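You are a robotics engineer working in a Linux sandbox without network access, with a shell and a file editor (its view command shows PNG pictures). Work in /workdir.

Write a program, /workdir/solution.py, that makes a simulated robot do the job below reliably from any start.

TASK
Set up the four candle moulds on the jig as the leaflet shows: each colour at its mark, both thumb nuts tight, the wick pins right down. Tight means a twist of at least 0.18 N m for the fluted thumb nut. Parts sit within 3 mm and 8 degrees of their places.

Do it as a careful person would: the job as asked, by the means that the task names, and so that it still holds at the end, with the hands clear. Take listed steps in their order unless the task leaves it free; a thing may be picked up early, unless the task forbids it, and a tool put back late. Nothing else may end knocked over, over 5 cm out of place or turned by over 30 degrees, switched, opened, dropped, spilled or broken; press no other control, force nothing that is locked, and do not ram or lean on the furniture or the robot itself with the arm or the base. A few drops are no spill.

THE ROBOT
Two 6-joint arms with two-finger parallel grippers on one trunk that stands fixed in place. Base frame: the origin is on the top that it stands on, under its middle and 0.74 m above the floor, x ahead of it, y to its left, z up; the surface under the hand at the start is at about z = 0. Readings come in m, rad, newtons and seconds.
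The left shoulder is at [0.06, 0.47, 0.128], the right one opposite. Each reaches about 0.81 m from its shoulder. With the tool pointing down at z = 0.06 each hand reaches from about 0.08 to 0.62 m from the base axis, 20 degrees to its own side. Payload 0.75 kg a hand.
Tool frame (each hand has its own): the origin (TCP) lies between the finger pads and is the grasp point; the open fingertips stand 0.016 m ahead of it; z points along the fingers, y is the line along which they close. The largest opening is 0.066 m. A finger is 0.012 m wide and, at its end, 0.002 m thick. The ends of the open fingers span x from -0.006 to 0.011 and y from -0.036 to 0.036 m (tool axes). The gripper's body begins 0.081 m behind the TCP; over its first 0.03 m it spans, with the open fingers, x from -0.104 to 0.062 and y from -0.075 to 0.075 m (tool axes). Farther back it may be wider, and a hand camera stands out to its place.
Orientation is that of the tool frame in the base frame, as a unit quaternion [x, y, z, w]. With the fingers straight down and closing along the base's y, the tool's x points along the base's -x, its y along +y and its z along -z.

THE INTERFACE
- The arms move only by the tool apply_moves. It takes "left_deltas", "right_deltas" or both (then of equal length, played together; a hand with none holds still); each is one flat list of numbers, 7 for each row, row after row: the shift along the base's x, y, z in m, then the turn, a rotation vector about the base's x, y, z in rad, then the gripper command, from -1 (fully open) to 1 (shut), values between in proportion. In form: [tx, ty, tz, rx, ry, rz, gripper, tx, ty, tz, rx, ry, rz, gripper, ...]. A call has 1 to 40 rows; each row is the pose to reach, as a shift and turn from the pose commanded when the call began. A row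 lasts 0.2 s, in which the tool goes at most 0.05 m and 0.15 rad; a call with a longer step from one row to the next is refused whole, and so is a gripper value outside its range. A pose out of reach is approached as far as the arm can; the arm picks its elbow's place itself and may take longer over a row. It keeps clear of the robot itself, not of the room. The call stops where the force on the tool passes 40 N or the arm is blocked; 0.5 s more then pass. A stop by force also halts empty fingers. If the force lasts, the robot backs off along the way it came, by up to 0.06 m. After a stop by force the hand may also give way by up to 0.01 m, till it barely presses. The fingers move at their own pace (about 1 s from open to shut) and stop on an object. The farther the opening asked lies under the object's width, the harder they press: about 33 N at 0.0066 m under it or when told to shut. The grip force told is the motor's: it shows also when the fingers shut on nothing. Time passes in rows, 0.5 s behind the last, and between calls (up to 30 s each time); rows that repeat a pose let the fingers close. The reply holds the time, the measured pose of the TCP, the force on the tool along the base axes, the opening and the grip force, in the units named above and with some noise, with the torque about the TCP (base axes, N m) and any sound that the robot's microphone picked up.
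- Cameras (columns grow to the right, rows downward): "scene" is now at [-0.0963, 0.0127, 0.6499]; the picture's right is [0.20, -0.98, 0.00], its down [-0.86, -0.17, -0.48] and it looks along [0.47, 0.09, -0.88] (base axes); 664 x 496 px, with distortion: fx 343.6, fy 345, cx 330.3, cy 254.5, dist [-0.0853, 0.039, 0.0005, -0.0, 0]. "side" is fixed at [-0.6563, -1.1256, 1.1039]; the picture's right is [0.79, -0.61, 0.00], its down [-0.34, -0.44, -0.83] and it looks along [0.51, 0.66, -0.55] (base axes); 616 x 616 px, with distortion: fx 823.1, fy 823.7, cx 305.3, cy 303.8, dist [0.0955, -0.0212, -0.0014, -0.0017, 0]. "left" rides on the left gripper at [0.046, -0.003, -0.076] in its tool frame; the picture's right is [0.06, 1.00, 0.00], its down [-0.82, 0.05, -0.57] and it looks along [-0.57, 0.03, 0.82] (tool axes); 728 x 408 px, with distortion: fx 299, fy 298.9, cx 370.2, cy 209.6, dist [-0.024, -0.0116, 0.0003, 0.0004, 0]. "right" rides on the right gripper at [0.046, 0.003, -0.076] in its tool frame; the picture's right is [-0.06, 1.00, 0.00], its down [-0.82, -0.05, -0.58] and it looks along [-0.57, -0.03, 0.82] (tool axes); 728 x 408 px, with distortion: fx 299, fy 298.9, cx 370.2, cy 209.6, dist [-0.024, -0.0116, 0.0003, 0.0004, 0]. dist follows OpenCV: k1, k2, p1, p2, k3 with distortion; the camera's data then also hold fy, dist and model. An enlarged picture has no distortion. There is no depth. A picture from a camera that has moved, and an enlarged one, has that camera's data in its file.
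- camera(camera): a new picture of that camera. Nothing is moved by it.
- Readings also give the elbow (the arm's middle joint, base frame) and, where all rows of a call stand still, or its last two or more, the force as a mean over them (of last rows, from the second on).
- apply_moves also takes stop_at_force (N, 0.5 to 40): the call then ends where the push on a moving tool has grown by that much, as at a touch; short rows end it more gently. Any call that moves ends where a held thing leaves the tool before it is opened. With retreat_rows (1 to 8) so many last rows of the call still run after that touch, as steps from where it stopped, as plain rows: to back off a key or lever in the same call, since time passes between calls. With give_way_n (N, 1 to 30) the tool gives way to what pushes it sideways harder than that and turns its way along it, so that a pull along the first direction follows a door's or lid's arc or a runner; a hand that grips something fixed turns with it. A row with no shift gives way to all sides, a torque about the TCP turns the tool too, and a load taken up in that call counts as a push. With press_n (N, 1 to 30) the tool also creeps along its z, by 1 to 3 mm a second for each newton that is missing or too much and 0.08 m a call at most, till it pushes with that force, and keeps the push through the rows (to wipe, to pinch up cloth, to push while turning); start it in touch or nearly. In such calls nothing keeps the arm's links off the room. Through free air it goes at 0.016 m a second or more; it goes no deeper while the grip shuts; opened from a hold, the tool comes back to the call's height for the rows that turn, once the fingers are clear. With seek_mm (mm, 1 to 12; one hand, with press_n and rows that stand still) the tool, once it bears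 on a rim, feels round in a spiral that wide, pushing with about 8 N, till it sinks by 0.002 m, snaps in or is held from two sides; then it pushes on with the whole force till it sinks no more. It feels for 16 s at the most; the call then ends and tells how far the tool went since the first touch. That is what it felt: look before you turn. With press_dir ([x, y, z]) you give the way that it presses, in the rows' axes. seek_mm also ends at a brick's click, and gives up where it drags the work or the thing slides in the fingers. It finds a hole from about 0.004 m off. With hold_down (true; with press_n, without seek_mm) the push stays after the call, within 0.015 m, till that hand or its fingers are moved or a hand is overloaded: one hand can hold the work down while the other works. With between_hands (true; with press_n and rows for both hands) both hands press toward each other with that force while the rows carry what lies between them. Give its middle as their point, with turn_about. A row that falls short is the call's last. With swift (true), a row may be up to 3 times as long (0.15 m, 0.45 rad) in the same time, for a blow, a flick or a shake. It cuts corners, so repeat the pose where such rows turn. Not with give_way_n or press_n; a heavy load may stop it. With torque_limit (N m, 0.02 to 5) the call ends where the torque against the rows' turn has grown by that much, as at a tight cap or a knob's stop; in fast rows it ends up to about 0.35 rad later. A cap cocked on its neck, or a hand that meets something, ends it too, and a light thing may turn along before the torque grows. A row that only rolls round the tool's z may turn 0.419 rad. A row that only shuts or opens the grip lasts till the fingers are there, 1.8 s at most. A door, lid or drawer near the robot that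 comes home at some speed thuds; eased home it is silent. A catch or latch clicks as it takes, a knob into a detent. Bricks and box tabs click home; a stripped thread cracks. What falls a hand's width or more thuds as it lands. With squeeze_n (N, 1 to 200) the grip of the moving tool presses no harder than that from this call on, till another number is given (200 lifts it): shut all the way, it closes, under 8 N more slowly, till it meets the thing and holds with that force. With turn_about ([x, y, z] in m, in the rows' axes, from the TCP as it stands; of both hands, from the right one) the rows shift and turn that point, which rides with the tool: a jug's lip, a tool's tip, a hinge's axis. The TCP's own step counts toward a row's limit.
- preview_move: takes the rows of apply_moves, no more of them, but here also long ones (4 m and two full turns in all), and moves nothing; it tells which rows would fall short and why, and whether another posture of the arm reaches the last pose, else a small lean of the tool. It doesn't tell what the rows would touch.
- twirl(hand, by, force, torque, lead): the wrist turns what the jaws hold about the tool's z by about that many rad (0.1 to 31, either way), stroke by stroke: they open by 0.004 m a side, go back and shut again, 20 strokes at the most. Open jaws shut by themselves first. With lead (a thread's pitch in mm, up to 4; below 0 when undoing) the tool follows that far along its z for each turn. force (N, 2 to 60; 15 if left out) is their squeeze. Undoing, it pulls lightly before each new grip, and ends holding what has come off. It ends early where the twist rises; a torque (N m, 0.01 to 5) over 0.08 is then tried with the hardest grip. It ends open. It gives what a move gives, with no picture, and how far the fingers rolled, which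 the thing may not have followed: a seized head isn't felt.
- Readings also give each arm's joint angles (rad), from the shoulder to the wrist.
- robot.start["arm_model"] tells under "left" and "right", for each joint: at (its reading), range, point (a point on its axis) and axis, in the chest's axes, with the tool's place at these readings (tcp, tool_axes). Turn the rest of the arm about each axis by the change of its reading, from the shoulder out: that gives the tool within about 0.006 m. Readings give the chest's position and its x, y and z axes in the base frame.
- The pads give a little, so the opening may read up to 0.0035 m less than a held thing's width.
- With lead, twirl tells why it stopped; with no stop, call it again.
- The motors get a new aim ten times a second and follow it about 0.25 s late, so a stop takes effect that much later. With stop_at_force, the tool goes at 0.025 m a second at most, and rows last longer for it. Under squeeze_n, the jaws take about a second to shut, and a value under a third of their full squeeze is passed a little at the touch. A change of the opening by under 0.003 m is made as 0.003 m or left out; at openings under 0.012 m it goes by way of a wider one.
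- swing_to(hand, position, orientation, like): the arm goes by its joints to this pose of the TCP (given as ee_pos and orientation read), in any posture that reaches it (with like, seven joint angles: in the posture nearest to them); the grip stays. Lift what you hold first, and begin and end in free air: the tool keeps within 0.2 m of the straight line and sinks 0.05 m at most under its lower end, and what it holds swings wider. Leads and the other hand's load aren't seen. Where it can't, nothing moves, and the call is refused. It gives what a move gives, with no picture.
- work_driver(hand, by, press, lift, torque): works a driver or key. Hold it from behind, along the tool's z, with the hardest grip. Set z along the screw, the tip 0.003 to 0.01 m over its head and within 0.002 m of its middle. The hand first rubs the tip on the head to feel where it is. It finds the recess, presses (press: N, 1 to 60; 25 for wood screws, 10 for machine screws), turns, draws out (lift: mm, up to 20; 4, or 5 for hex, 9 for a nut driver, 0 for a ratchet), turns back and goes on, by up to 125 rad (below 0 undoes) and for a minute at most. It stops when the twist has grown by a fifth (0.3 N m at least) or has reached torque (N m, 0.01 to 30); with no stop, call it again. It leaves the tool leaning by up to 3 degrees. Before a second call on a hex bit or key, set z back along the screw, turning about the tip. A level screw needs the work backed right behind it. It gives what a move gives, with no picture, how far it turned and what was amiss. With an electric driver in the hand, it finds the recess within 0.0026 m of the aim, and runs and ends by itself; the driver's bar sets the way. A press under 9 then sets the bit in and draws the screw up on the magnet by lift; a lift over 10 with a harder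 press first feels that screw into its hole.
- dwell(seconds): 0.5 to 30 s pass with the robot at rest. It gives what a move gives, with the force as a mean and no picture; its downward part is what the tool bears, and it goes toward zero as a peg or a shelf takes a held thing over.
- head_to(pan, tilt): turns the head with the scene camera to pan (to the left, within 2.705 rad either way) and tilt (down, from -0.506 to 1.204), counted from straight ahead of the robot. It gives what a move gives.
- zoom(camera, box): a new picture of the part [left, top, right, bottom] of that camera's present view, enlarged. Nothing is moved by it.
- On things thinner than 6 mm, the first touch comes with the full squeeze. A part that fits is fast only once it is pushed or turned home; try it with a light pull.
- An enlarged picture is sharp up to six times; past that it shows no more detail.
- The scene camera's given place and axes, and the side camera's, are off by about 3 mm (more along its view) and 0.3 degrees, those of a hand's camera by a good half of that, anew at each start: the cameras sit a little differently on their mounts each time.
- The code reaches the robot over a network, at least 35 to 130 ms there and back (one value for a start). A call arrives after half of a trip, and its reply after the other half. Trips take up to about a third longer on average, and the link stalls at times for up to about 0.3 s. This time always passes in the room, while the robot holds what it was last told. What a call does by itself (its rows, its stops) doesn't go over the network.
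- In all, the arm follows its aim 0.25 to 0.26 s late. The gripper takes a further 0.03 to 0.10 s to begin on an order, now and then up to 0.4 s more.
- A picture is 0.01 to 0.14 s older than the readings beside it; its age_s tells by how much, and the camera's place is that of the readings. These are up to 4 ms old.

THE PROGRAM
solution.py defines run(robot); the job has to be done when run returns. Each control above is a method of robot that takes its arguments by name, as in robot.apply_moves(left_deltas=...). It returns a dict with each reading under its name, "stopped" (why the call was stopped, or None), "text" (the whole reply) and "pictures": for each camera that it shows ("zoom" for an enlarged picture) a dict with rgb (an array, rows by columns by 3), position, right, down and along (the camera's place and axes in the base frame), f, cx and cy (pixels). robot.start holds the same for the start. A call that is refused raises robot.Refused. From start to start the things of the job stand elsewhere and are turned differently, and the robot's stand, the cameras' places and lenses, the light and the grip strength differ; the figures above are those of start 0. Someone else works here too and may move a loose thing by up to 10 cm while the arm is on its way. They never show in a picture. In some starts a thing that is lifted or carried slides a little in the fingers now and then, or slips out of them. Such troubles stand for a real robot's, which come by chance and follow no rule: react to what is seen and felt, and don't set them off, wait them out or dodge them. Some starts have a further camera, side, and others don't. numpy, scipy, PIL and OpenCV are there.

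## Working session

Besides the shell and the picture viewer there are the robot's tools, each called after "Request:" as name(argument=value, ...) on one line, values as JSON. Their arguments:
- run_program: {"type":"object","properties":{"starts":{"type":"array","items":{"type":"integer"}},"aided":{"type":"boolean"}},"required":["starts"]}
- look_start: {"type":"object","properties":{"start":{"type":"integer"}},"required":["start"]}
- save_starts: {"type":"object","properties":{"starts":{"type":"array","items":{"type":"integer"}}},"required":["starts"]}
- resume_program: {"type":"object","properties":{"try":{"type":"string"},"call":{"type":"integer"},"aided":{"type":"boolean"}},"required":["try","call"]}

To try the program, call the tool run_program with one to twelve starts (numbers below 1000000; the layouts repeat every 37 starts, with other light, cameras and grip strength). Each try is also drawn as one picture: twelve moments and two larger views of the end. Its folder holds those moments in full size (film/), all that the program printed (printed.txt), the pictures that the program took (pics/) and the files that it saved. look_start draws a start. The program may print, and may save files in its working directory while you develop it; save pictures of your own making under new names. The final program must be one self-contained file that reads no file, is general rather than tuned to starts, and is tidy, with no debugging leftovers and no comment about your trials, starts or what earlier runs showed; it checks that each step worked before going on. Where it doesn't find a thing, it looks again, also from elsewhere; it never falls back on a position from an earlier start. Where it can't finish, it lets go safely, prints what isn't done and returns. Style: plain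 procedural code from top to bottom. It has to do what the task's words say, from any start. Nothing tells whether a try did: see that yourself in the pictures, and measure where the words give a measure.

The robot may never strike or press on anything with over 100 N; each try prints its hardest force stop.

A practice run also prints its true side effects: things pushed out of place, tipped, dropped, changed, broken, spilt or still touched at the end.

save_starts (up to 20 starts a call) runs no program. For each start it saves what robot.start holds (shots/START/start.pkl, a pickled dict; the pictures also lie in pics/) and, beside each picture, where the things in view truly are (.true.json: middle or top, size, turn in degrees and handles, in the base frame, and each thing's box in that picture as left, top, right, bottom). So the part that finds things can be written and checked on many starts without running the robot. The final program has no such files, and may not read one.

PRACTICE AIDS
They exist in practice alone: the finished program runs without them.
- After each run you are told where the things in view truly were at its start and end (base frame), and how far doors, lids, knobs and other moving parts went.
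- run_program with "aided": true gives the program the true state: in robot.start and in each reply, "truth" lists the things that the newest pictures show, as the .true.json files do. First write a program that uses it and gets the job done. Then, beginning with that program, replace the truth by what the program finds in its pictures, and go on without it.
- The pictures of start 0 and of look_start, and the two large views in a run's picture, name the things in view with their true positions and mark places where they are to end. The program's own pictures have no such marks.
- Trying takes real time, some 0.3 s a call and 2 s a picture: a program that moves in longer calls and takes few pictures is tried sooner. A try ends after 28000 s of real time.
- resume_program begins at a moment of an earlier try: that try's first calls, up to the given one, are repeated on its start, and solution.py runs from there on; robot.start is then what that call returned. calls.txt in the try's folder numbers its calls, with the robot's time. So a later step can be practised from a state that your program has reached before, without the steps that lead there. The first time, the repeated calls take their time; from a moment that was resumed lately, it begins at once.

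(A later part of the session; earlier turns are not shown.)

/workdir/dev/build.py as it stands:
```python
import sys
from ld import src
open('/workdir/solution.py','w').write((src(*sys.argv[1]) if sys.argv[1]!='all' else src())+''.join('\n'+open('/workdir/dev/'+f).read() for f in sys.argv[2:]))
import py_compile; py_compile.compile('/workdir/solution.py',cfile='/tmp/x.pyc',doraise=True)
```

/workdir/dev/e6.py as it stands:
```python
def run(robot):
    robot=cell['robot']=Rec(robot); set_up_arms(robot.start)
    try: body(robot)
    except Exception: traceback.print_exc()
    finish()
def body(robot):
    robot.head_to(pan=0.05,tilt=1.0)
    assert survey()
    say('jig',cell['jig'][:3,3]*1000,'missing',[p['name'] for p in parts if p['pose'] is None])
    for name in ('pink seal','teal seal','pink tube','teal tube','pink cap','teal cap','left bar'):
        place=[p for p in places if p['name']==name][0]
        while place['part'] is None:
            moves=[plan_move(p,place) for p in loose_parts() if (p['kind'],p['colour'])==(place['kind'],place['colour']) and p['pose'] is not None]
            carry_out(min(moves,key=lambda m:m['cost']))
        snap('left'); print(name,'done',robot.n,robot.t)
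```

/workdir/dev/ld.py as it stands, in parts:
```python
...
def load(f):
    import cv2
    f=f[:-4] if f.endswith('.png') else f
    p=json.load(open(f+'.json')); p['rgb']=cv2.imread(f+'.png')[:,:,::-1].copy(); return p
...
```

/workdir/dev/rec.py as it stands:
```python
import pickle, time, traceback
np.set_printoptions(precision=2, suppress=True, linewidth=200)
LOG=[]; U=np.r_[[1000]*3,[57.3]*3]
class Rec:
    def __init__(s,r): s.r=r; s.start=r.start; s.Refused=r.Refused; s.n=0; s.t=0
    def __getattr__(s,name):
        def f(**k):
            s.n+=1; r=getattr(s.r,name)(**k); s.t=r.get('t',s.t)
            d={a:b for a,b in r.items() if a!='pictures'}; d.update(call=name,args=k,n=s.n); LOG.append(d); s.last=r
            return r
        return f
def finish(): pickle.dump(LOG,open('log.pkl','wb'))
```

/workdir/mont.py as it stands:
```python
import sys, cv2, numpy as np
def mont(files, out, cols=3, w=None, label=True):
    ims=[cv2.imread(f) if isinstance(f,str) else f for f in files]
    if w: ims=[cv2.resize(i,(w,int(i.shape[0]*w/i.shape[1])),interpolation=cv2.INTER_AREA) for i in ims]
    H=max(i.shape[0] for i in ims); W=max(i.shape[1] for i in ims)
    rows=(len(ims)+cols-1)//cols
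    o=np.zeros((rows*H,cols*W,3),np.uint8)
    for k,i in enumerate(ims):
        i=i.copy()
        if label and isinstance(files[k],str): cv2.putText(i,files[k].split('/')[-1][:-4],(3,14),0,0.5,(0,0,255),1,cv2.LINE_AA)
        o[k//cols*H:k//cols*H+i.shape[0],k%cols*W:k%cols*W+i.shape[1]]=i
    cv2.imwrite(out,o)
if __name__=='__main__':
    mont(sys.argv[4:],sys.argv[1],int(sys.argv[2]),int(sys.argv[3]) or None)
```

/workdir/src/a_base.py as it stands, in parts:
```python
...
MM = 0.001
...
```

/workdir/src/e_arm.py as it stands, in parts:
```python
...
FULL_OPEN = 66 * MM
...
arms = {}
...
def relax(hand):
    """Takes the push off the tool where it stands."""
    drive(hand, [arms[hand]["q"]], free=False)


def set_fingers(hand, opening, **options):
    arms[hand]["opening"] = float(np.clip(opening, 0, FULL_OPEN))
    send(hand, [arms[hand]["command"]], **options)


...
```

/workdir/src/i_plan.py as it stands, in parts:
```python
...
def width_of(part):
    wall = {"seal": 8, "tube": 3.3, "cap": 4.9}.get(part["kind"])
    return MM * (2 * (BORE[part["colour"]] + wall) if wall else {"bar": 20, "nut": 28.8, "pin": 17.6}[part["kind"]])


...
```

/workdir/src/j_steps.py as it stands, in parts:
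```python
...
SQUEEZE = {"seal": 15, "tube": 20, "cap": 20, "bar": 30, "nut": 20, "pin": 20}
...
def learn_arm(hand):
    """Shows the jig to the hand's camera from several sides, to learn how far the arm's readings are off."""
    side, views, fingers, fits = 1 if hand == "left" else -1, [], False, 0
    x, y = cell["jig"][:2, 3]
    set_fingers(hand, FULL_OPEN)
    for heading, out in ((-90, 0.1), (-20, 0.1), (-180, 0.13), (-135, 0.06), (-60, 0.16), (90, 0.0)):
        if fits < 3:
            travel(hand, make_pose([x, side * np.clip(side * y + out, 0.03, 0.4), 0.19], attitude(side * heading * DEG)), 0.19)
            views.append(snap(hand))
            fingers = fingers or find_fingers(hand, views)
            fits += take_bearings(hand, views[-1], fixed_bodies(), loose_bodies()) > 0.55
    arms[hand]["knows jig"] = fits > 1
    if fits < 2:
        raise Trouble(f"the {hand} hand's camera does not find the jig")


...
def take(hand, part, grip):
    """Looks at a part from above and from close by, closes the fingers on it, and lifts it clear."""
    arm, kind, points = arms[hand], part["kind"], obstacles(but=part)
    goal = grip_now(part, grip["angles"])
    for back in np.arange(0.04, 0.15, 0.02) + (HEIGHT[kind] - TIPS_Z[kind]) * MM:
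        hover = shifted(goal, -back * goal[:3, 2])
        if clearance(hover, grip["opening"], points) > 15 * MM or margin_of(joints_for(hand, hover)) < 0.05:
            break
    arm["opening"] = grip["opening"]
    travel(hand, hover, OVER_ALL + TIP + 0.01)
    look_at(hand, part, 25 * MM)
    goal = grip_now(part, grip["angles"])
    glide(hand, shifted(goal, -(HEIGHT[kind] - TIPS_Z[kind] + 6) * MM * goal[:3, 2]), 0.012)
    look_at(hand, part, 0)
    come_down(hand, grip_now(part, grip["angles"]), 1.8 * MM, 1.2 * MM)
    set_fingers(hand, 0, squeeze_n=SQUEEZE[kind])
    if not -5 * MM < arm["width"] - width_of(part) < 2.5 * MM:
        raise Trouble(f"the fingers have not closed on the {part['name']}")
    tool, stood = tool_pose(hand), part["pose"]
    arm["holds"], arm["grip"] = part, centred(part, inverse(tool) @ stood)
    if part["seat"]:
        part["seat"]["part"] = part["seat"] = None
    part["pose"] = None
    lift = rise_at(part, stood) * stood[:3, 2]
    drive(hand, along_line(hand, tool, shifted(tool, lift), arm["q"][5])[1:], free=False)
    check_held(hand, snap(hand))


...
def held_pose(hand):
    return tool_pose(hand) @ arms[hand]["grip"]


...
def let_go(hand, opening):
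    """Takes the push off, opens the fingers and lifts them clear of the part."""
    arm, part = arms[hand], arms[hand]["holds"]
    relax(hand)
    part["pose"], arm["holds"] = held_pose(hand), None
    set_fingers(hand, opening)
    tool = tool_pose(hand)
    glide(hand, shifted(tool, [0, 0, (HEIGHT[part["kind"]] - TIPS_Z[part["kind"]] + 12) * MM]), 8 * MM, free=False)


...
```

Request:
run_program(starts=[1,3,10])

```text
start 1: the program ran to its end; ended at 61 s after 33 calls; force stops 0; side effects: gw seal is still touched; picture: runs/009_start1/film.png
truly, at the start (base frame, m): round mould seal middle [0.517, -0.282, 0.004], turned -128.0 degrees; round mould tube middle [0.389, 0.366, 0.035], turned -16.0 degrees; round centring cap middle [0.498, -0.017, 0.012], turned -85.0 degrees; wick pin middle [0.426, -0.251, 0.058], turned -90.0 degrees; square mould seal middle [0.395, -0.494, 0.004], turned -173.0 degrees; square mould tube middle [0.123, 0.147, 0.035], turned -132.0 degrees; square centring cap middle [0.514, 0.26, 0.012], turned -93.0 degrees; wick pin middle [0.426, -0.291, 0.058], turned -90.0 degrees; hexagonal mould seal middle [0.41, 0.461, 0.004], turned 109.0 degrees; hexagonal mould tube middle [0.118, -0.043, 0.035], turned 11.0 degrees; hexagonal centring cap middle [0.196, -0.21, 0.012], turned -100.0 degrees; wick pin middle [0.426, -0.331, 0.058], turned -90.0 degrees; octagonal mould seal middle [0.427, 0.278, 0.004], turned 119.0 degrees; octagonal mould tube middle [0.409, 0.141, 0.035], turned -54.0 degrees; octagonal centring cap middle [0.493, -0.126, 0.012], turned -4.0 degrees; wick pin middle [0.426, -0.371, 0.058], turned -90.0 degrees
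truly, at the end (base frame, m): round mould seal middle [0.517, -0.28, 0.004], turned -129.0 degrees; round mould tube middle [0.389, 0.366, 0.035], turned -16.0 degrees; round centring cap middle [0.498, -0.017, 0.012], turned -85.0 degrees; wick pin middle [0.426, -0.251, 0.058], turned -90.0 degrees; square mould seal middle [0.395, -0.494, 0.004], turned -173.0 degrees; square mould tube middle [0.123, 0.147, 0.035], turned -132.0 degrees; square centring cap middle [0.514, 0.26, 0.012], turned -93.0 degrees; wick pin middle [0.426, -0.291, 0.058], turned -90.0 degrees; hexagonal mould seal middle [0.41, 0.461, 0.004], turned 109.0 degrees; hexagonal mould tube middle [0.118, -0.043, 0.035], turned 11.0 degrees; hexagonal centring cap middle [0.196, -0.21, 0.012], turned -100.0 degrees; wick pin middle [0.426, -0.331, 0.058], turned -90.0 degrees; octagonal mould seal middle [0.427, 0.278, 0.004], turned 119.0 degrees; octagonal mould tube middle [0.409, 0.141, 0.035], turned -54.0 degrees; octagonal centring cap middle [0.493, -0.126, 0.012], turned -4.0 degrees; wick pin middle [0.426, -0.371, 0.058], turned -90.0 degrees
Traceback (most recent call last):
  File "solution.py", line 1571, in run
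    try: body(robot)
         ~~~~^^^^^^^
  File "solution.py", line 1582, in body
    carry_out(min(moves,key=lambda m:m['cost']))
    ~~~~~~~~~^^^^^^^^^^^^^^^^^^^^^^^^^^^^^^^^^^^
  File "solution.py", line 1564, in carry_out
    _carry_out(move)
    ~~~~~~~~~~^^^^^^
  File "solution.py", line 1491, in carry_out
    take(hand, part, move["take"])
    ~~~~^^^^^^^^^^^^^^^^^^^^^^^^^^
  File "solution.py", line 1365, in take
    raise Trouble(f"the fingers have not closed on the {part['name']}")
<run_path>.Trouble: the fingers have not closed on the pink seal

start 3: the program ran to its end; ended at 55 s after 33 calls; force stops 0; side effects: gw seal is still touched; picture: runs/009_start3/film.png
truly, at the start (base frame, m): round mould seal middle [0.036, -0.121, 0.004], turned 133.0 degrees; round mould tube middle [0.169, 0.166, 0.035], turned -93.0 degrees; round centring cap middle [0.457, 0.027, 0.012], turned 57.0 degrees; wick pin middle [0.376, -0.301, 0.058], turned -90.0 degrees; square mould seal middle [0.284, -0.299, 0.004], turned -4.0 degrees; square mould tube middle [0.24, 0.213, 0.035], turned 95.0 degrees; square centring cap middle [0.396, 0.162, 0.012], turned -136.0 degrees; wick pin middle [0.376, -0.341, 0.058], turned -90.0 degrees; hexagonal mould seal middle [0.565, 0.335, 0.004], turned 26.0 degrees; hexagonal mould tube middle [0.2, 0.294, 0.035], turned -173.0 degrees; hexagonal centring cap middle [0.426, -0.488, 0.012], turned -97.0 degrees; wick pin middle [0.376, -0.381, 0.058], turned -90.0 degrees; octagonal mould seal middle [0.401, 0.249, 0.004], turned -139.0 degrees; octagonal mould tube middle [0.29, 0.389, 0.035], turned 147.0 degrees; octagonal centring cap middle [0.449, -0.138, 0.012], turned -138.0 degrees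; wick pin middle [0.376, -0.421, 0.058], turned -90.0 degrees
truly, at the end (base frame, m): round mould seal middle [0.035, -0.122, 0.004], turned 134.0 degrees; round mould tube middle [0.169, 0.166, 0.035], turned -93.0 degrees; round centring cap middle [0.457, 0.027, 0.012], turned 57.0 degrees; wick pin middle [0.376, -0.301, 0.058], turned -90.0 degrees; square mould seal middle [0.284, -0.299, 0.004], turned -4.0 degrees; square mould tube middle [0.24, 0.213, 0.035], turned 95.0 degrees; square centring cap middle [0.396, 0.162, 0.012], turned -136.0 degrees; wick pin middle [0.376, -0.341, 0.058], turned -90.0 degrees; hexagonal mould seal middle [0.565, 0.335, 0.004], turned 26.0 degrees; hexagonal mould tube middle [0.2, 0.294, 0.035], turned -173.0 degrees; hexagonal centring cap middle [0.426, -0.488, 0.012], turned -97.0 degrees; wick pin middle [0.376, -0.381, 0.058], turned -90.0 degrees; octagonal mould seal middle [0.401, 0.249, 0.004], turned -139.0 degrees; octagonal mould tube middle [0.29, 0.389, 0.035], turned 147.0 degrees; octagonal centring cap middle [0.449, -0.138, 0.012], turned -138.0 degrees; wick pin middle [0.376, -0.421, 0.058], turned -90.0 degrees
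Traceback (most recent call last):
  File "solution.py", line 1571, in run
    try: body(robot)
         ~~~~^^^^^^^
  File "solution.py", line 1582, in body
    carry_out(min(moves,key=lambda m:m['cost']))
    ~~~~~~~~~^^^^^^^^^^^^^^^^^^^^^^^^^^^^^^^^^^^
  File "solution.py", line 1564, in carry_out
    _carry_out(move)
    ~~~~~~~~~~^^^^^^
  File "solution.py", line 1491, in carry_out
    take(hand, part, move["take"])
    ~~~~^^^^^^^^^^^^^^^^^^^^^^^^^^
  File "solution.py", line 1365, in take
    raise Trouble(f"the fingers have not closed on the {part['name']}")
<run_path>.Trouble: the fingers have not closed on the pink seal

start 10: the program ran to its end; ended at 52 s after 32 calls; force stops 0; side effects: gw seal is still touched; picture: runs/009_start10/film.png
truly, at the start (base frame, m): round mould seal middle [0.11, -0.061, 0.004], turned 161.0 degrees; round mould tube middle [0.513, 0.143, 0.035], turned 95.0 degrees; round centring cap middle [0.153, 0.598, 0.012], turned 4.0 degrees; wick pin middle [0.426, -0.051, 0.058], turned -90.0 degrees; square mould seal middle [0.528, -0.243, 0.004], turned -164.0 degrees; square mould tube middle [0.529, 0.508, 0.035], turned -147.0 degrees; square centring cap middle [0.491, 0.375, 0.012], turned -168.0 degrees; wick pin middle [0.426, -0.091, 0.058], turned -90.0 degrees; hexagonal mould seal middle [0.306, 0.673, 0.004], turned 117.0 degrees; hexagonal mould tube middle [0.382, 0.525, 0.035], turned 41.0 degrees; hexagonal centring cap middle [0.238, -0.087, 0.012], turned 179.0 degrees; wick pin middle [0.426, -0.131, 0.058], turned -90.0 degrees; octagonal mould seal middle [0.325, 0.42, 0.004], turned -164.0 degrees; octagonal mould tube middle [0.405, 0.344, 0.035], turned 37.0 degrees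; octagonal centring cap middle [0.151, 0.083, 0.012], turned 18.0 degrees; wick pin middle [0.426, -0.171, 0.058], turned -90.0 degrees
truly, at the end (base frame, m): round mould seal middle [0.111, -0.062, 0.004], turned 158.0 degrees; round mould tube middle [0.513, 0.143, 0.035], turned 95.0 degrees; round centring cap middle [0.153, 0.598, 0.012], turned 4.0 degrees; wick pin middle [0.426, -0.051, 0.058], turned -90.0 degrees; square mould seal middle [0.528, -0.243, 0.004], turned -164.0 degrees; square mould tube middle [0.529, 0.508, 0.035], turned -147.0 degrees; square centring cap middle [0.491, 0.375, 0.012], turned -168.0 degrees; wick pin middle [0.426, -0.091, 0.058], turned -90.0 degrees; hexagonal mould seal middle [0.306, 0.673, 0.004], turned 117.0 degrees; hexagonal mould tube middle [0.382, 0.525, 0.035], turned 41.0 degrees; hexagonal centring cap middle [0.238, -0.087, 0.012], turned 179.0 degrees; wick pin middle [0.426, -0.131, 0.058], turned -90.0 degrees; octagonal mould seal middle [0.325, 0.42, 0.004], turned -164.0 degrees; octagonal mould tube middle [0.405, 0.344, 0.035], turned 37.0 degrees; octagonal centring cap middle [0.151, 0.083, 0.012], turned 18.0 degrees; wick pin middle [0.426, -0.171, 0.058], turned -90.0 degrees
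Traceback (most recent call last):
  File "solution.py", line 1571, in run
    try: body(robot)
         ~~~~^^^^^^^
  File "solution.py", line 1582, in body
    carry_out(min(moves,key=lambda m:m['cost']))
    ~~~~~~~~~^^^^^^^^^^^^^^^^^^^^^^^^^^^^^^^^^^^
  File "solution.py", line 1564, in carry_out
    _carry_out(move)
    ~~~~~~~~~~^^^^^^
  File "solution.py", line 1491, in carry_out
    take(hand, part, move["take"])
    ~~~~^^^^^^^^^^^^^^^^^^^^^^^^^^
  File "solution.py", line 1365, in take
    raise Trouble(f"the fingers have not closed on the {part['name']}")
<run_path>.Trouble: the fingers have not closed on the pink seal
```

```bash
cd /workdir/runs; cat 009_start1/out.txt; tail -12 009_start3/out.txt; tail -9 009_start10/out.txt; python3 -c "
import pickle
L=pickle.load(open('009_start1/log.pkl','rb')); print(L[-1]['text'])"
```

```text
  3     3 regain_command left True [ 0.37 -0.19 -0.03 -0.05 -0.09  0.01]
  4     6 travel left [270. 470. 300.] off [ 1.19 -1.11 -0.67 -0.17  0.27 -0.2 ] q [-0.   -0.46  1.77 -0.    1.83  0.  ]
  6     8 regain_command right True [-0.06 -0.07  0.14  0.02 -0.02 -0.  ]
  7    11 travel right [ 270. -470.  300.] off [-2.73 -2.2  -2.    0.11  0.42 -0.19] q [-0.01 -0.47  1.79  0.    1.83 -0.01]
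 17    11 jig [286.23  -4.32   0.  ] missing []
 17    11 ===== pink seal -> table right 5.78 take [0. 0. 0.] 65.90 put [75.  0.  0.] 65.90 at [ 513.73 -285.76    0.  ]
 18    29 set_fingers right 66.00 w 66.00 N 0.00 moved [-2.3  -0.41 -0.36 -0.01  0.12 -0.06]
 20    36 travel right [ 286.23 -104.32  190.  ] off [-0.47  0.28  1.2   0.16 -0.2  -0.37] q [ 1.02  0.24  1.38 -0.    1.52 -0.55]
 21    36 find_fingers right True
 21    36 take_bearings right 0.81 [-0.36 -4.66  0.22 -1.72 -1.96 -0.15]
 22    40 travel right [ 286.23 -104.32  190.  ] off [ 0.16  2.15  0.7   0.39 -0.06  0.25] q [1.   0.25 1.36 0.05 1.51 0.64]
 23    40 take_bearings right 0.84 [ 0.2  -0.28 -0.78  0.06 -0.1  -0.04]
 25    48 travel right [ 286.23 -134.32  190.  ] off [ 1.53  0.58 -1.25 -0.21 -0.13  0.05] q [ 0.96  0.17  1.48  0.04  1.49 -2.19]
 26    48 take_bearings right 0.84 [ 0.78 -0.01 -0.6  -0.03  0.52  0.02]
 28    56 travel right [ 515.23 -285.76   64.  ] off [-0.05 -0.25  1.67 -0.07 -0.22 -0.06] q [0.38 0.54 1.33 0.04 1.26 0.37]
 29    56 measure right pink seal 0.91 arm [-0.41  0.65 -1.09 -0.16  0.01  0.06] part [ 513.18 -285.85    0.48] -0.01 0.17
 30    57 glide right moved [  0.27  -0.3  -32.51] off [0.37 0.19 1.59 0.03 0.14 0.18] F [2.1, 1.1, 4.1] w 66.00
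 31    57 measure right pink seal 0.92 arm [-0.17  0.09 -0.18 -0.1   0.13  0.01] part [ 513.1  -285.78    0.51] 0.00 0.22
 32    58 glide right moved [ -0.01  -0.19 -13.37] off [ 0.28  0.03  0.8  -0.05  0.09 -0.27] F [1.7, 0.4, 5.2] w 66.00
 33    61 set_fingers right 0.00 w 34.10 N 11.80 moved [-0.96  1.85 -1.53  0.22 -0.02 -0.15]
 21    30 find_fingers left True
 21    30 take_bearings left 0.82 [ 3.11 -0.03 -0.25  0.02 -0.25 -0.56]
 22    34 travel left [243.71  51.12 190.  ] off [-0.4  -0.59 -1.07 -0.12  0.21 -0.16] q [-1.16  0.34  1.24 -0.01  1.57 -0.82]
 23    34 take_bearings left 0.85 [-0.59  0.12  0.2   0.07 -0.25 -0.15]
 25    42 travel left [243.71  81.12 190.  ] off [ 0.62 -0.65 -1.89 -0.01  0.12  0.08] q [-1.13  0.24  1.38 -0.01  1.52  2.  ]
 26    42 take_bearings left 0.87 [ 0.9  -0.08 -0.45 -0.02  0.27  0.01]
 28    50 travel left [  39.69 -113.06   64.57] off [-0.74 -0.57  0.73 -0.11 -0.18  0.14] q [-1.61  0.8   0.87  0.01  1.33 -0.06]
 29    50 measure left pink seal 0.91 arm [-0.1   0.83 -2.54  0.26 -0.05  0.06] part [  39.88 -120.19    0.16] 0.06 0.06
 30    51 glide left moved [ -0.26  -5.07 -30.68] off [-1.29  0.12  1.01 -0.25  0.08  0.25] F [0.0, -3.6, 4.8] w 65.90
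 31    51 measure left pink seal 0.90 arm [-0.11 -0.01  0.21 -0.01  0.02 -0.  ] part [  40.1  -120.11    0.17] 0.06 0.07
 32    52 glide left moved [  0.57  -1.7  -13.19] off [-1.04  0.11  0.71 -0.11  0.06 -0.18] F [0.6, 11.7, 3.0] w 65.90
 33    55 set_fingers left 0.00 w 33.20 N 14.10 moved [ 0.09 -1.41 -1.49 -0.03 -0.    0.01]
 22    29 take_bearings left 0.85 [-0.11  0.16  0.12  0.25 -0.31 -0.09]
 24    37 travel left [290.35 333.97 190.  ] off [ 0.34 -0.23 -0.22  0.09 -0.13  0.02] q [-0.52 -0.28  2.   -0.05  1.44  2.59]
 25    37 take_bearings left 0.84 [ 0.49  0.58 -0.58  0.01  0.48  0.06]
 27    45 travel left [111.25 -36.41 163.6 ] off [ 0.05 -0.24  1.34  0.13 -0.23 -0.21] q [-1.45  0.45  1.15 -0.06  1.42  0.1 ]
 28    45 measure left pink seal 0.94 arm [-1.68 -1.66  3.75 -0.65 -0.1   0.04] part [112.07 -56.21   0.4 ] 0.06 0.12
 29    48 glide left moved [   3.13  -15.09 -137.91] off [ 0.7   0.61 -0.52  0.1   0.07 -0.18] F [-0.4, -4.1, 3.9] w 66.00
 30    48 measure left pink seal 0.87 arm [-0.7   0.52  0.29 -0.01  0.13  0.  ] part [112.77 -56.59   0.44] 0.06 0.14
 31    49 glide left moved [  1.45  -4.21 -11.71] off [ 0.74 -0.91  0.7  -0.18 -0.08  0.31] F [-1.4, 10.2, 2.8] w 66.00
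 32    52 set_fingers left 0.00 w 30.60 N 14.00 moved [ 0.15 -1.48  0.22 -0.39 -0.02  0.05]
t: 60.6
left_ee_pos: [0.2676, 0.4695, 0.2999]
left_orientation: [0.001, 1.0, -0.001, -0.002]
left_contact_force: [1.4, -0.1, 0.8]
left_mean force: [1.46, -0.27, 0.41]
left_torque: [0.01, -0.06, 0.0]
left_width: 0.066
left_grip_force: 0.3
left_joint angles: [0.0, -0.466, 0.0, 1.778, 0.002, 1.834, -0.002]
left_elbow: [-0.0221, 0.47, 0.4229]
right_ee_pos: [0.5169, -0.2802, 0.0168]
right_orientation: [0.01, 1.0, 0.022, -0.002]
right_contact_force: [5.3, 3.4, 6.6]
right_mean force: [2.63, 1.29, 5.23]
right_torque: [-0.05, 0.27, 0.02]
right_width: 0.0341
right_grip_force: 11.8
right_joint angles: [0.377, 0.606, 0.0, 1.395, 0.047, 1.133, 0.375]
right_elbow: [0.2639, -0.3889, 0.341]
right joints allow a turn about the tool's z of: [2.618, -3.316]
chest position: [-0.0001, 0.0001, 0.128]
chest axes: [[1.0, 0.0, 0.0001], [0.0, 1.0, 0.0], [-0.0001, 0.0, 1.0]]
head pan, tilt: [0.049, 1.002]
```

View /workdir/runs/009_start1/film.png

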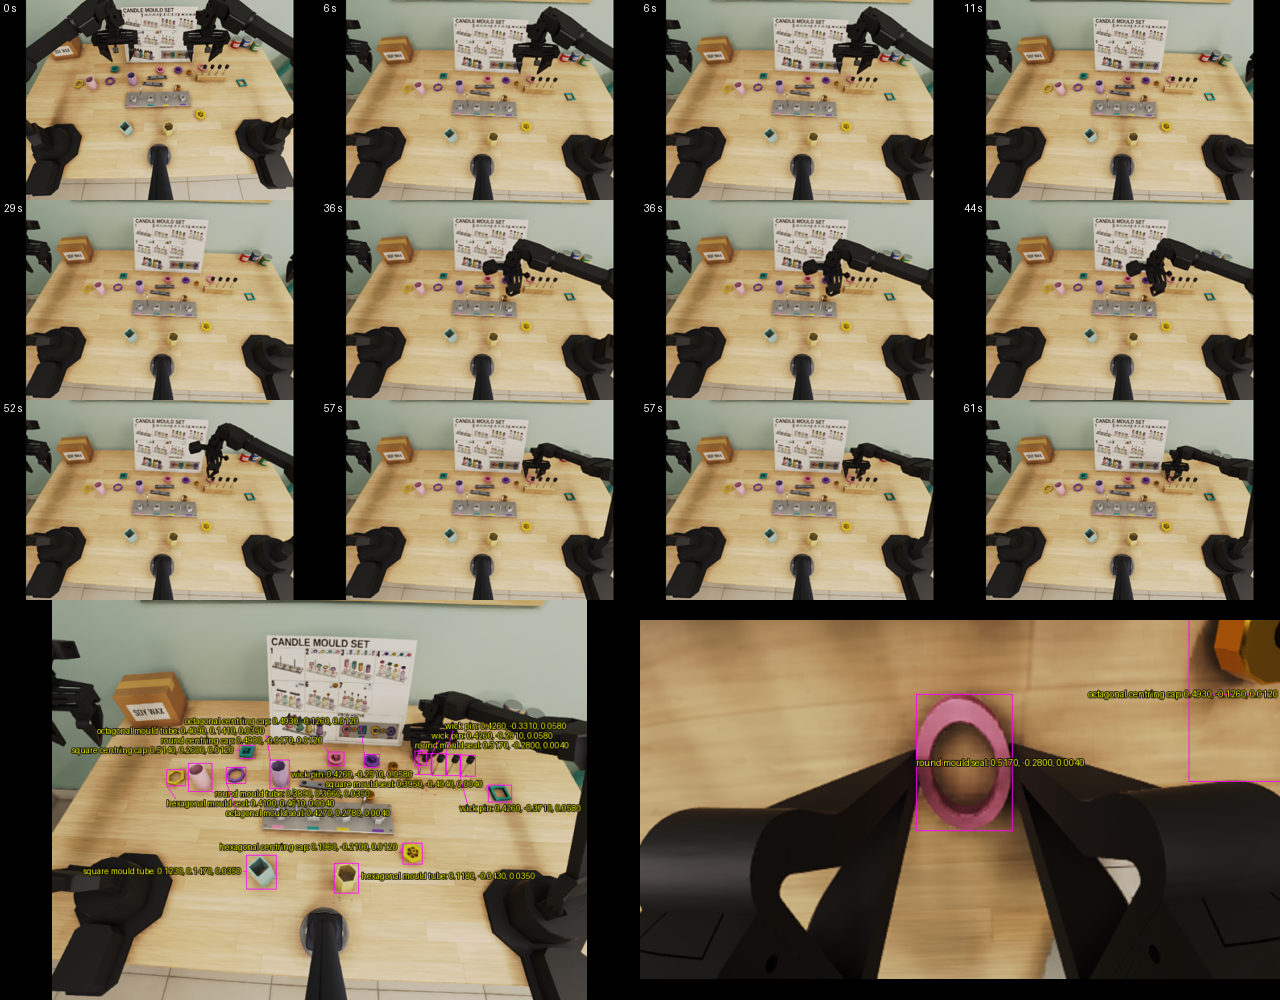

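```bash
cd /workdir/runs; ls 009_start1 009_start1/film; cat 009_start1/calls.txt | tail -5 | cut -c1-200
```

```text
009_start1:
calls.txt
film
film.png
fits.pkl
log.pkl
out.txt
pics
printed.txt
solution.py
state_17.bin
state_33.bin

009_start1/film:
00_0s.png
01_6s.png
02_6s.png
03_11s.png
04_29s.png
05_36s.png
06_36s.png
07_44s.png
08_52s.png
09_57s.png
10_57s.png
11_61s.png
29 56.0 s camera
30 57.2 s apply_moves
31 57.3 s camera
32 58.5 s apply_moves
33 60.6 s apply_moves
```

```bash
cd /workdir/dev; cat > ../solution.py <<'E'
def run(robot):
    def g(w,dz=0,n=1,**k):
        r=robot.apply_moves(right_deltas=[v for i in range(n) for v in [0,0,dz*(i+1)/n,0,0,0,1-2*w/66]],**k)
        print(w,dz,k,'w',r['right_width'],'N',r['right_grip_force'],'t',r['t'],r['right_ee_pos'],r['stopped']); return r
    for w in (54,53,52,51,49):
        g(w); g(w,n=3); g(62)
    for s in (1,2,3):
        g(0,squeeze_n=s); g(0,n=5); robot.camera(camera='right'); g(62)
    g(52.5,squeeze_n=200); robot.camera(camera='right'); g(52.5,0.04,4); robot.camera(camera='right'); g(52.5,0.08,2); g(52.5,-0.08,2); robot.camera(camera='right')
E
```

```text
(no output)
```

Request:
resume_program(try="009_start1", call=32)

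```text
start 1: the program ran to its end; ended at 92 s after 34 calls; force stops 0; side effects: gw seal is still touched; gw seal does not stay where it was left; picture: runs/010_start1/film.png
truly, at the start (base frame, m): round mould seal middle [0.517, -0.282, 0.004], turned -128.0 degrees; round mould tube middle [0.389, 0.366, 0.035], turned -16.0 degrees; round centring cap middle [0.498, -0.017, 0.012], turned -85.0 degrees; wick pin middle [0.426, -0.251, 0.058], turned -90.0 degrees; square mould seal middle [0.395, -0.494, 0.004], turned -173.0 degrees; square mould tube middle [0.123, 0.147, 0.035], turned -132.0 degrees; square centring cap middle [0.514, 0.26, 0.012], turned -93.0 degrees; wick pin middle [0.426, -0.291, 0.058], turned -90.0 degrees; hexagonal mould seal middle [0.41, 0.461, 0.004], turned 109.0 degrees; hexagonal mould tube middle [0.118, -0.043, 0.035], turned 11.0 degrees; hexagonal centring cap middle [0.196, -0.21, 0.012], turned -100.0 degrees; wick pin middle [0.426, -0.331, 0.058], turned -90.0 degrees; octagonal mould seal middle [0.427, 0.278, 0.004], turned 119.0 degrees; octagonal mould tube middle [0.409, 0.141, 0.035], turned -54.0 degrees; octagonal centring cap middle [0.493, -0.126, 0.012], turned -4.0 degrees; wick pin middle [0.426, -0.371, 0.058], turned -90.0 degrees
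truly, at the end (base frame, m): round mould seal middle [0.515, -0.283, 0.041], turned -134.0 degrees; round mould tube middle [0.389, 0.366, 0.035], turned -16.0 degrees; round centring cap middle [0.498, -0.017, 0.012], turned -85.0 degrees; wick pin middle [0.426, -0.251, 0.058], turned -90.0 degrees; square mould seal middle [0.395, -0.494, 0.004], turned -173.0 degrees; square mould tube middle [0.123, 0.147, 0.035], turned -132.0 degrees; square centring cap middle [0.514, 0.26, 0.012], turned -93.0 degrees; wick pin middle [0.426, -0.291, 0.058], turned -90.0 degrees; hexagonal mould seal middle [0.41, 0.461, 0.004], turned 109.0 degrees; hexagonal mould tube middle [0.118, -0.043, 0.035], turned 11.0 degrees; hexagonal centring cap middle [0.196, -0.21, 0.012], turned -100.0 degrees; wick pin middle [0.426, -0.331, 0.058], turned -90.0 degrees; octagonal mould seal middle [0.427, 0.278, 0.004], turned 119.0 degrees; octagonal mould tube middle [0.409, 0.141, 0.035], turned -54.0 degrees; octagonal centring cap middle [0.493, -0.126, 0.012], turned -4.0 degrees; wick pin middle [0.426, -0.371, 0.058], turned -90.0 degrees
54 0 {} w 0.054 N 0.1 t 59.4 [0.5172, -0.2823, 0.0166] None
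54 0 {} w 0.054 N 0.1 t 60.6 [0.5172, -0.2822, 0.0165] None
62 0 {} w 0.0607 N 0.1 t 61.5 [0.5172, -0.2856, 0.0168] None
53 0 {} w 0.0529 N 0.3 t 62.5 [0.5169, -0.2834, 0.017] None
53 0 {} w 0.0528 N 0.3 t 63.7 [0.5169, -0.2834, 0.017] None
62 0 {} w 0.0607 N 0.1 t 64.6 [0.5172, -0.2859, 0.0168] None
52 0 {} w 0.0517 N 0.1 t 65.6 [0.5173, -0.2816, 0.0168] None
52 0 {} w 0.0517 N 0.2 t 66.7 [0.5173, -0.2816, 0.0168] None
62 0 {} w 0.0607 N 0.0 t 67.7 [0.5175, -0.2854, 0.0169] None
51 0 {} w 0.051 N 0.8 t 68.8 [0.517, -0.2833, 0.0168] None
51 0 {} w 0.051 N 0.4 t 70.0 [0.517, -0.2832, 0.0168] None
62 0 {} w 0.0606 N 0.1 t 71.0 [0.5173, -0.287, 0.017] None
49 0 {} w 0.0489 N 0.7 t 71.9 [0.5164, -0.2834, 0.0169] None
49 0 {} w 0.0488 N 0.4 t 73.1 [0.5164, -0.2834, 0.0169] None
62 0 {} w 0.061 N 0.1 t 74.0 [0.5169, -0.2871, 0.017] None
0 0 {'squeeze_n': 1} w 0.0468 N 1.3 t 76.1 [0.5168, -0.2817, 0.0168] None
0 0 {} w 0.0468 N 1.9 t 77.7 [0.5168, -0.2817, 0.0168] None
62 0 {} w 0.0608 N 0.2 t 78.7 [0.5175, -0.2866, 0.0171] None
0 0 {'squeeze_n': 2} w 0.0473 N 1.6 t 80.0 [0.5167, -0.2831, 0.0169] None
0 0 {} w 0.0428 N 2.6 t 82.1 [0.5164, -0.2824, 0.0169] None
62 0 {} w 0.061 N 0.1 t 83.1 [0.5171, -0.2881, 0.0171] None
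0 0 {'squeeze_n': 3} w 0.0467 N 2.9 t 84.5 [0.517, -0.2814, 0.0169] None
0 0 {} w 0.0459 N 2.7 t 86.2 [0.517, -0.2812, 0.0169] None
62 0 {} w 0.0611 N 0.0 t 87.4 [0.5177, -0.2865, 0.0168] None
52.5 0 {'squeeze_n': 200} w 0.0523 N 0.3 t 88.3 [0.5172, -0.284, 0.0169] None
52.5 0.04 {} w 0.0523 N 0.5 t 89.7 [0.5128, -0.2851, 0.03] None
52.5 0.08 {} w 0.0523 N 0.8 t 90.8 [0.514, -0.2834, 0.1108] None
52.5 -0.08 {} w 0.0523 N 1.5 t 91.8 [0.5165, -0.2826, 0.0554] None
```

```bash
cd /workdir/runs; ls 010_start1/pics; python3 ../mont.py ../pics/a.png 2 728 010_start1/pics/0[3-9]*right.png
```

```text
061_right.json
061_right.png
066_right.json
066_right.png
071_right.json
071_right.png
074_right.json
074_right.png
077_right.json
077_right.png
080_right.json
080_right.png
```

View /workdir/pics/a.png

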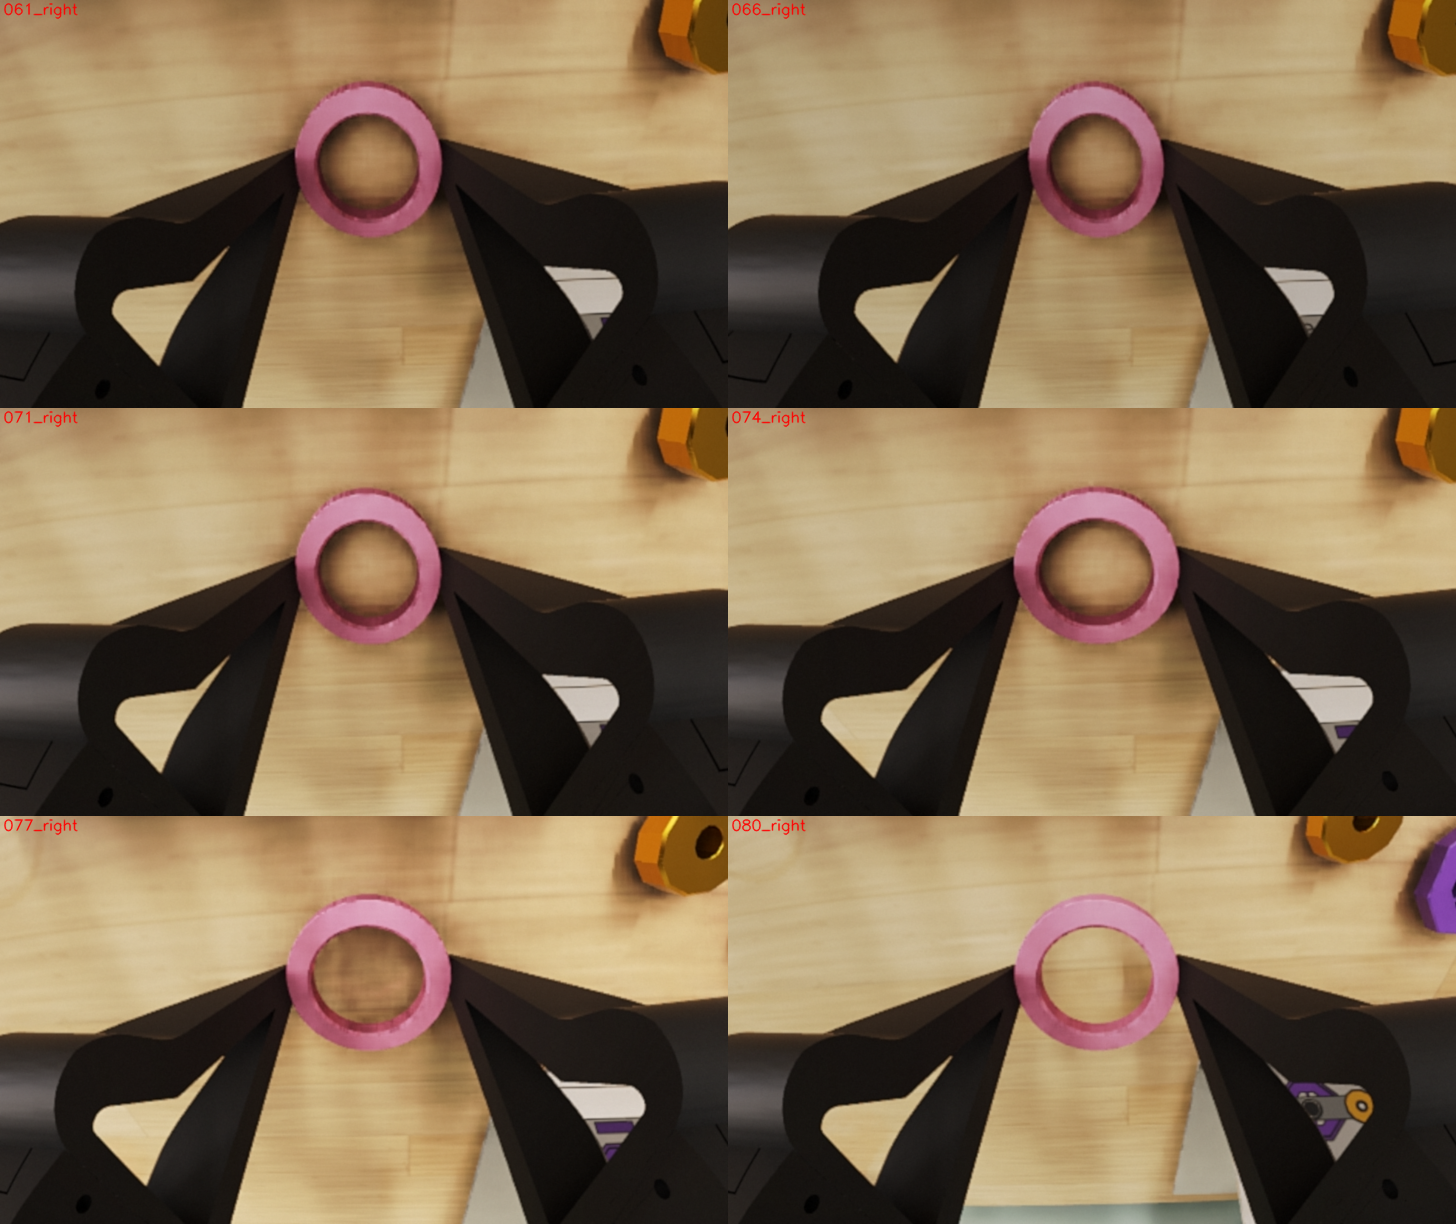

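```bash
cd /workdir/dev; python3 - <<'E'
f='../src/e_arm.py'; s=open(f).read()
s=s.replace('''def set_fingers(hand, opening, **options):
''','''def set_fingers(hand, opening, **options):
    relax(hand)
''')
open(f,'w').write(s)
f='../src/j_steps.py'; s=open(f).read()
s=s.replace('''    set_fingers(hand, 0, squeeze_n=SQUEEZE[kind])
''','''    set_fingers(hand, width_of(part) - 1.1 * MM if kind == "seal" else 0, squeeze_n=SQUEEZE[kind])
''')
s=s.replace('''    relax(hand)
    part["pose"], arm["holds"] = held_pose(hand), None
    set_fingers(hand, opening)
''','''    part["pose"], arm["holds"] = held_pose(hand), None
    set_fingers(hand, opening)
''')
s=s.replace('''    set_fingers(hand, FULL_OPEN)
    for heading, out''','''    arms[hand]["opening"] = FULL_OPEN
    for heading, out''')
open(f,'w').write(s)
E
python3 build.py all rec.py dbg.py e6.py
```

```text
(no output)
```

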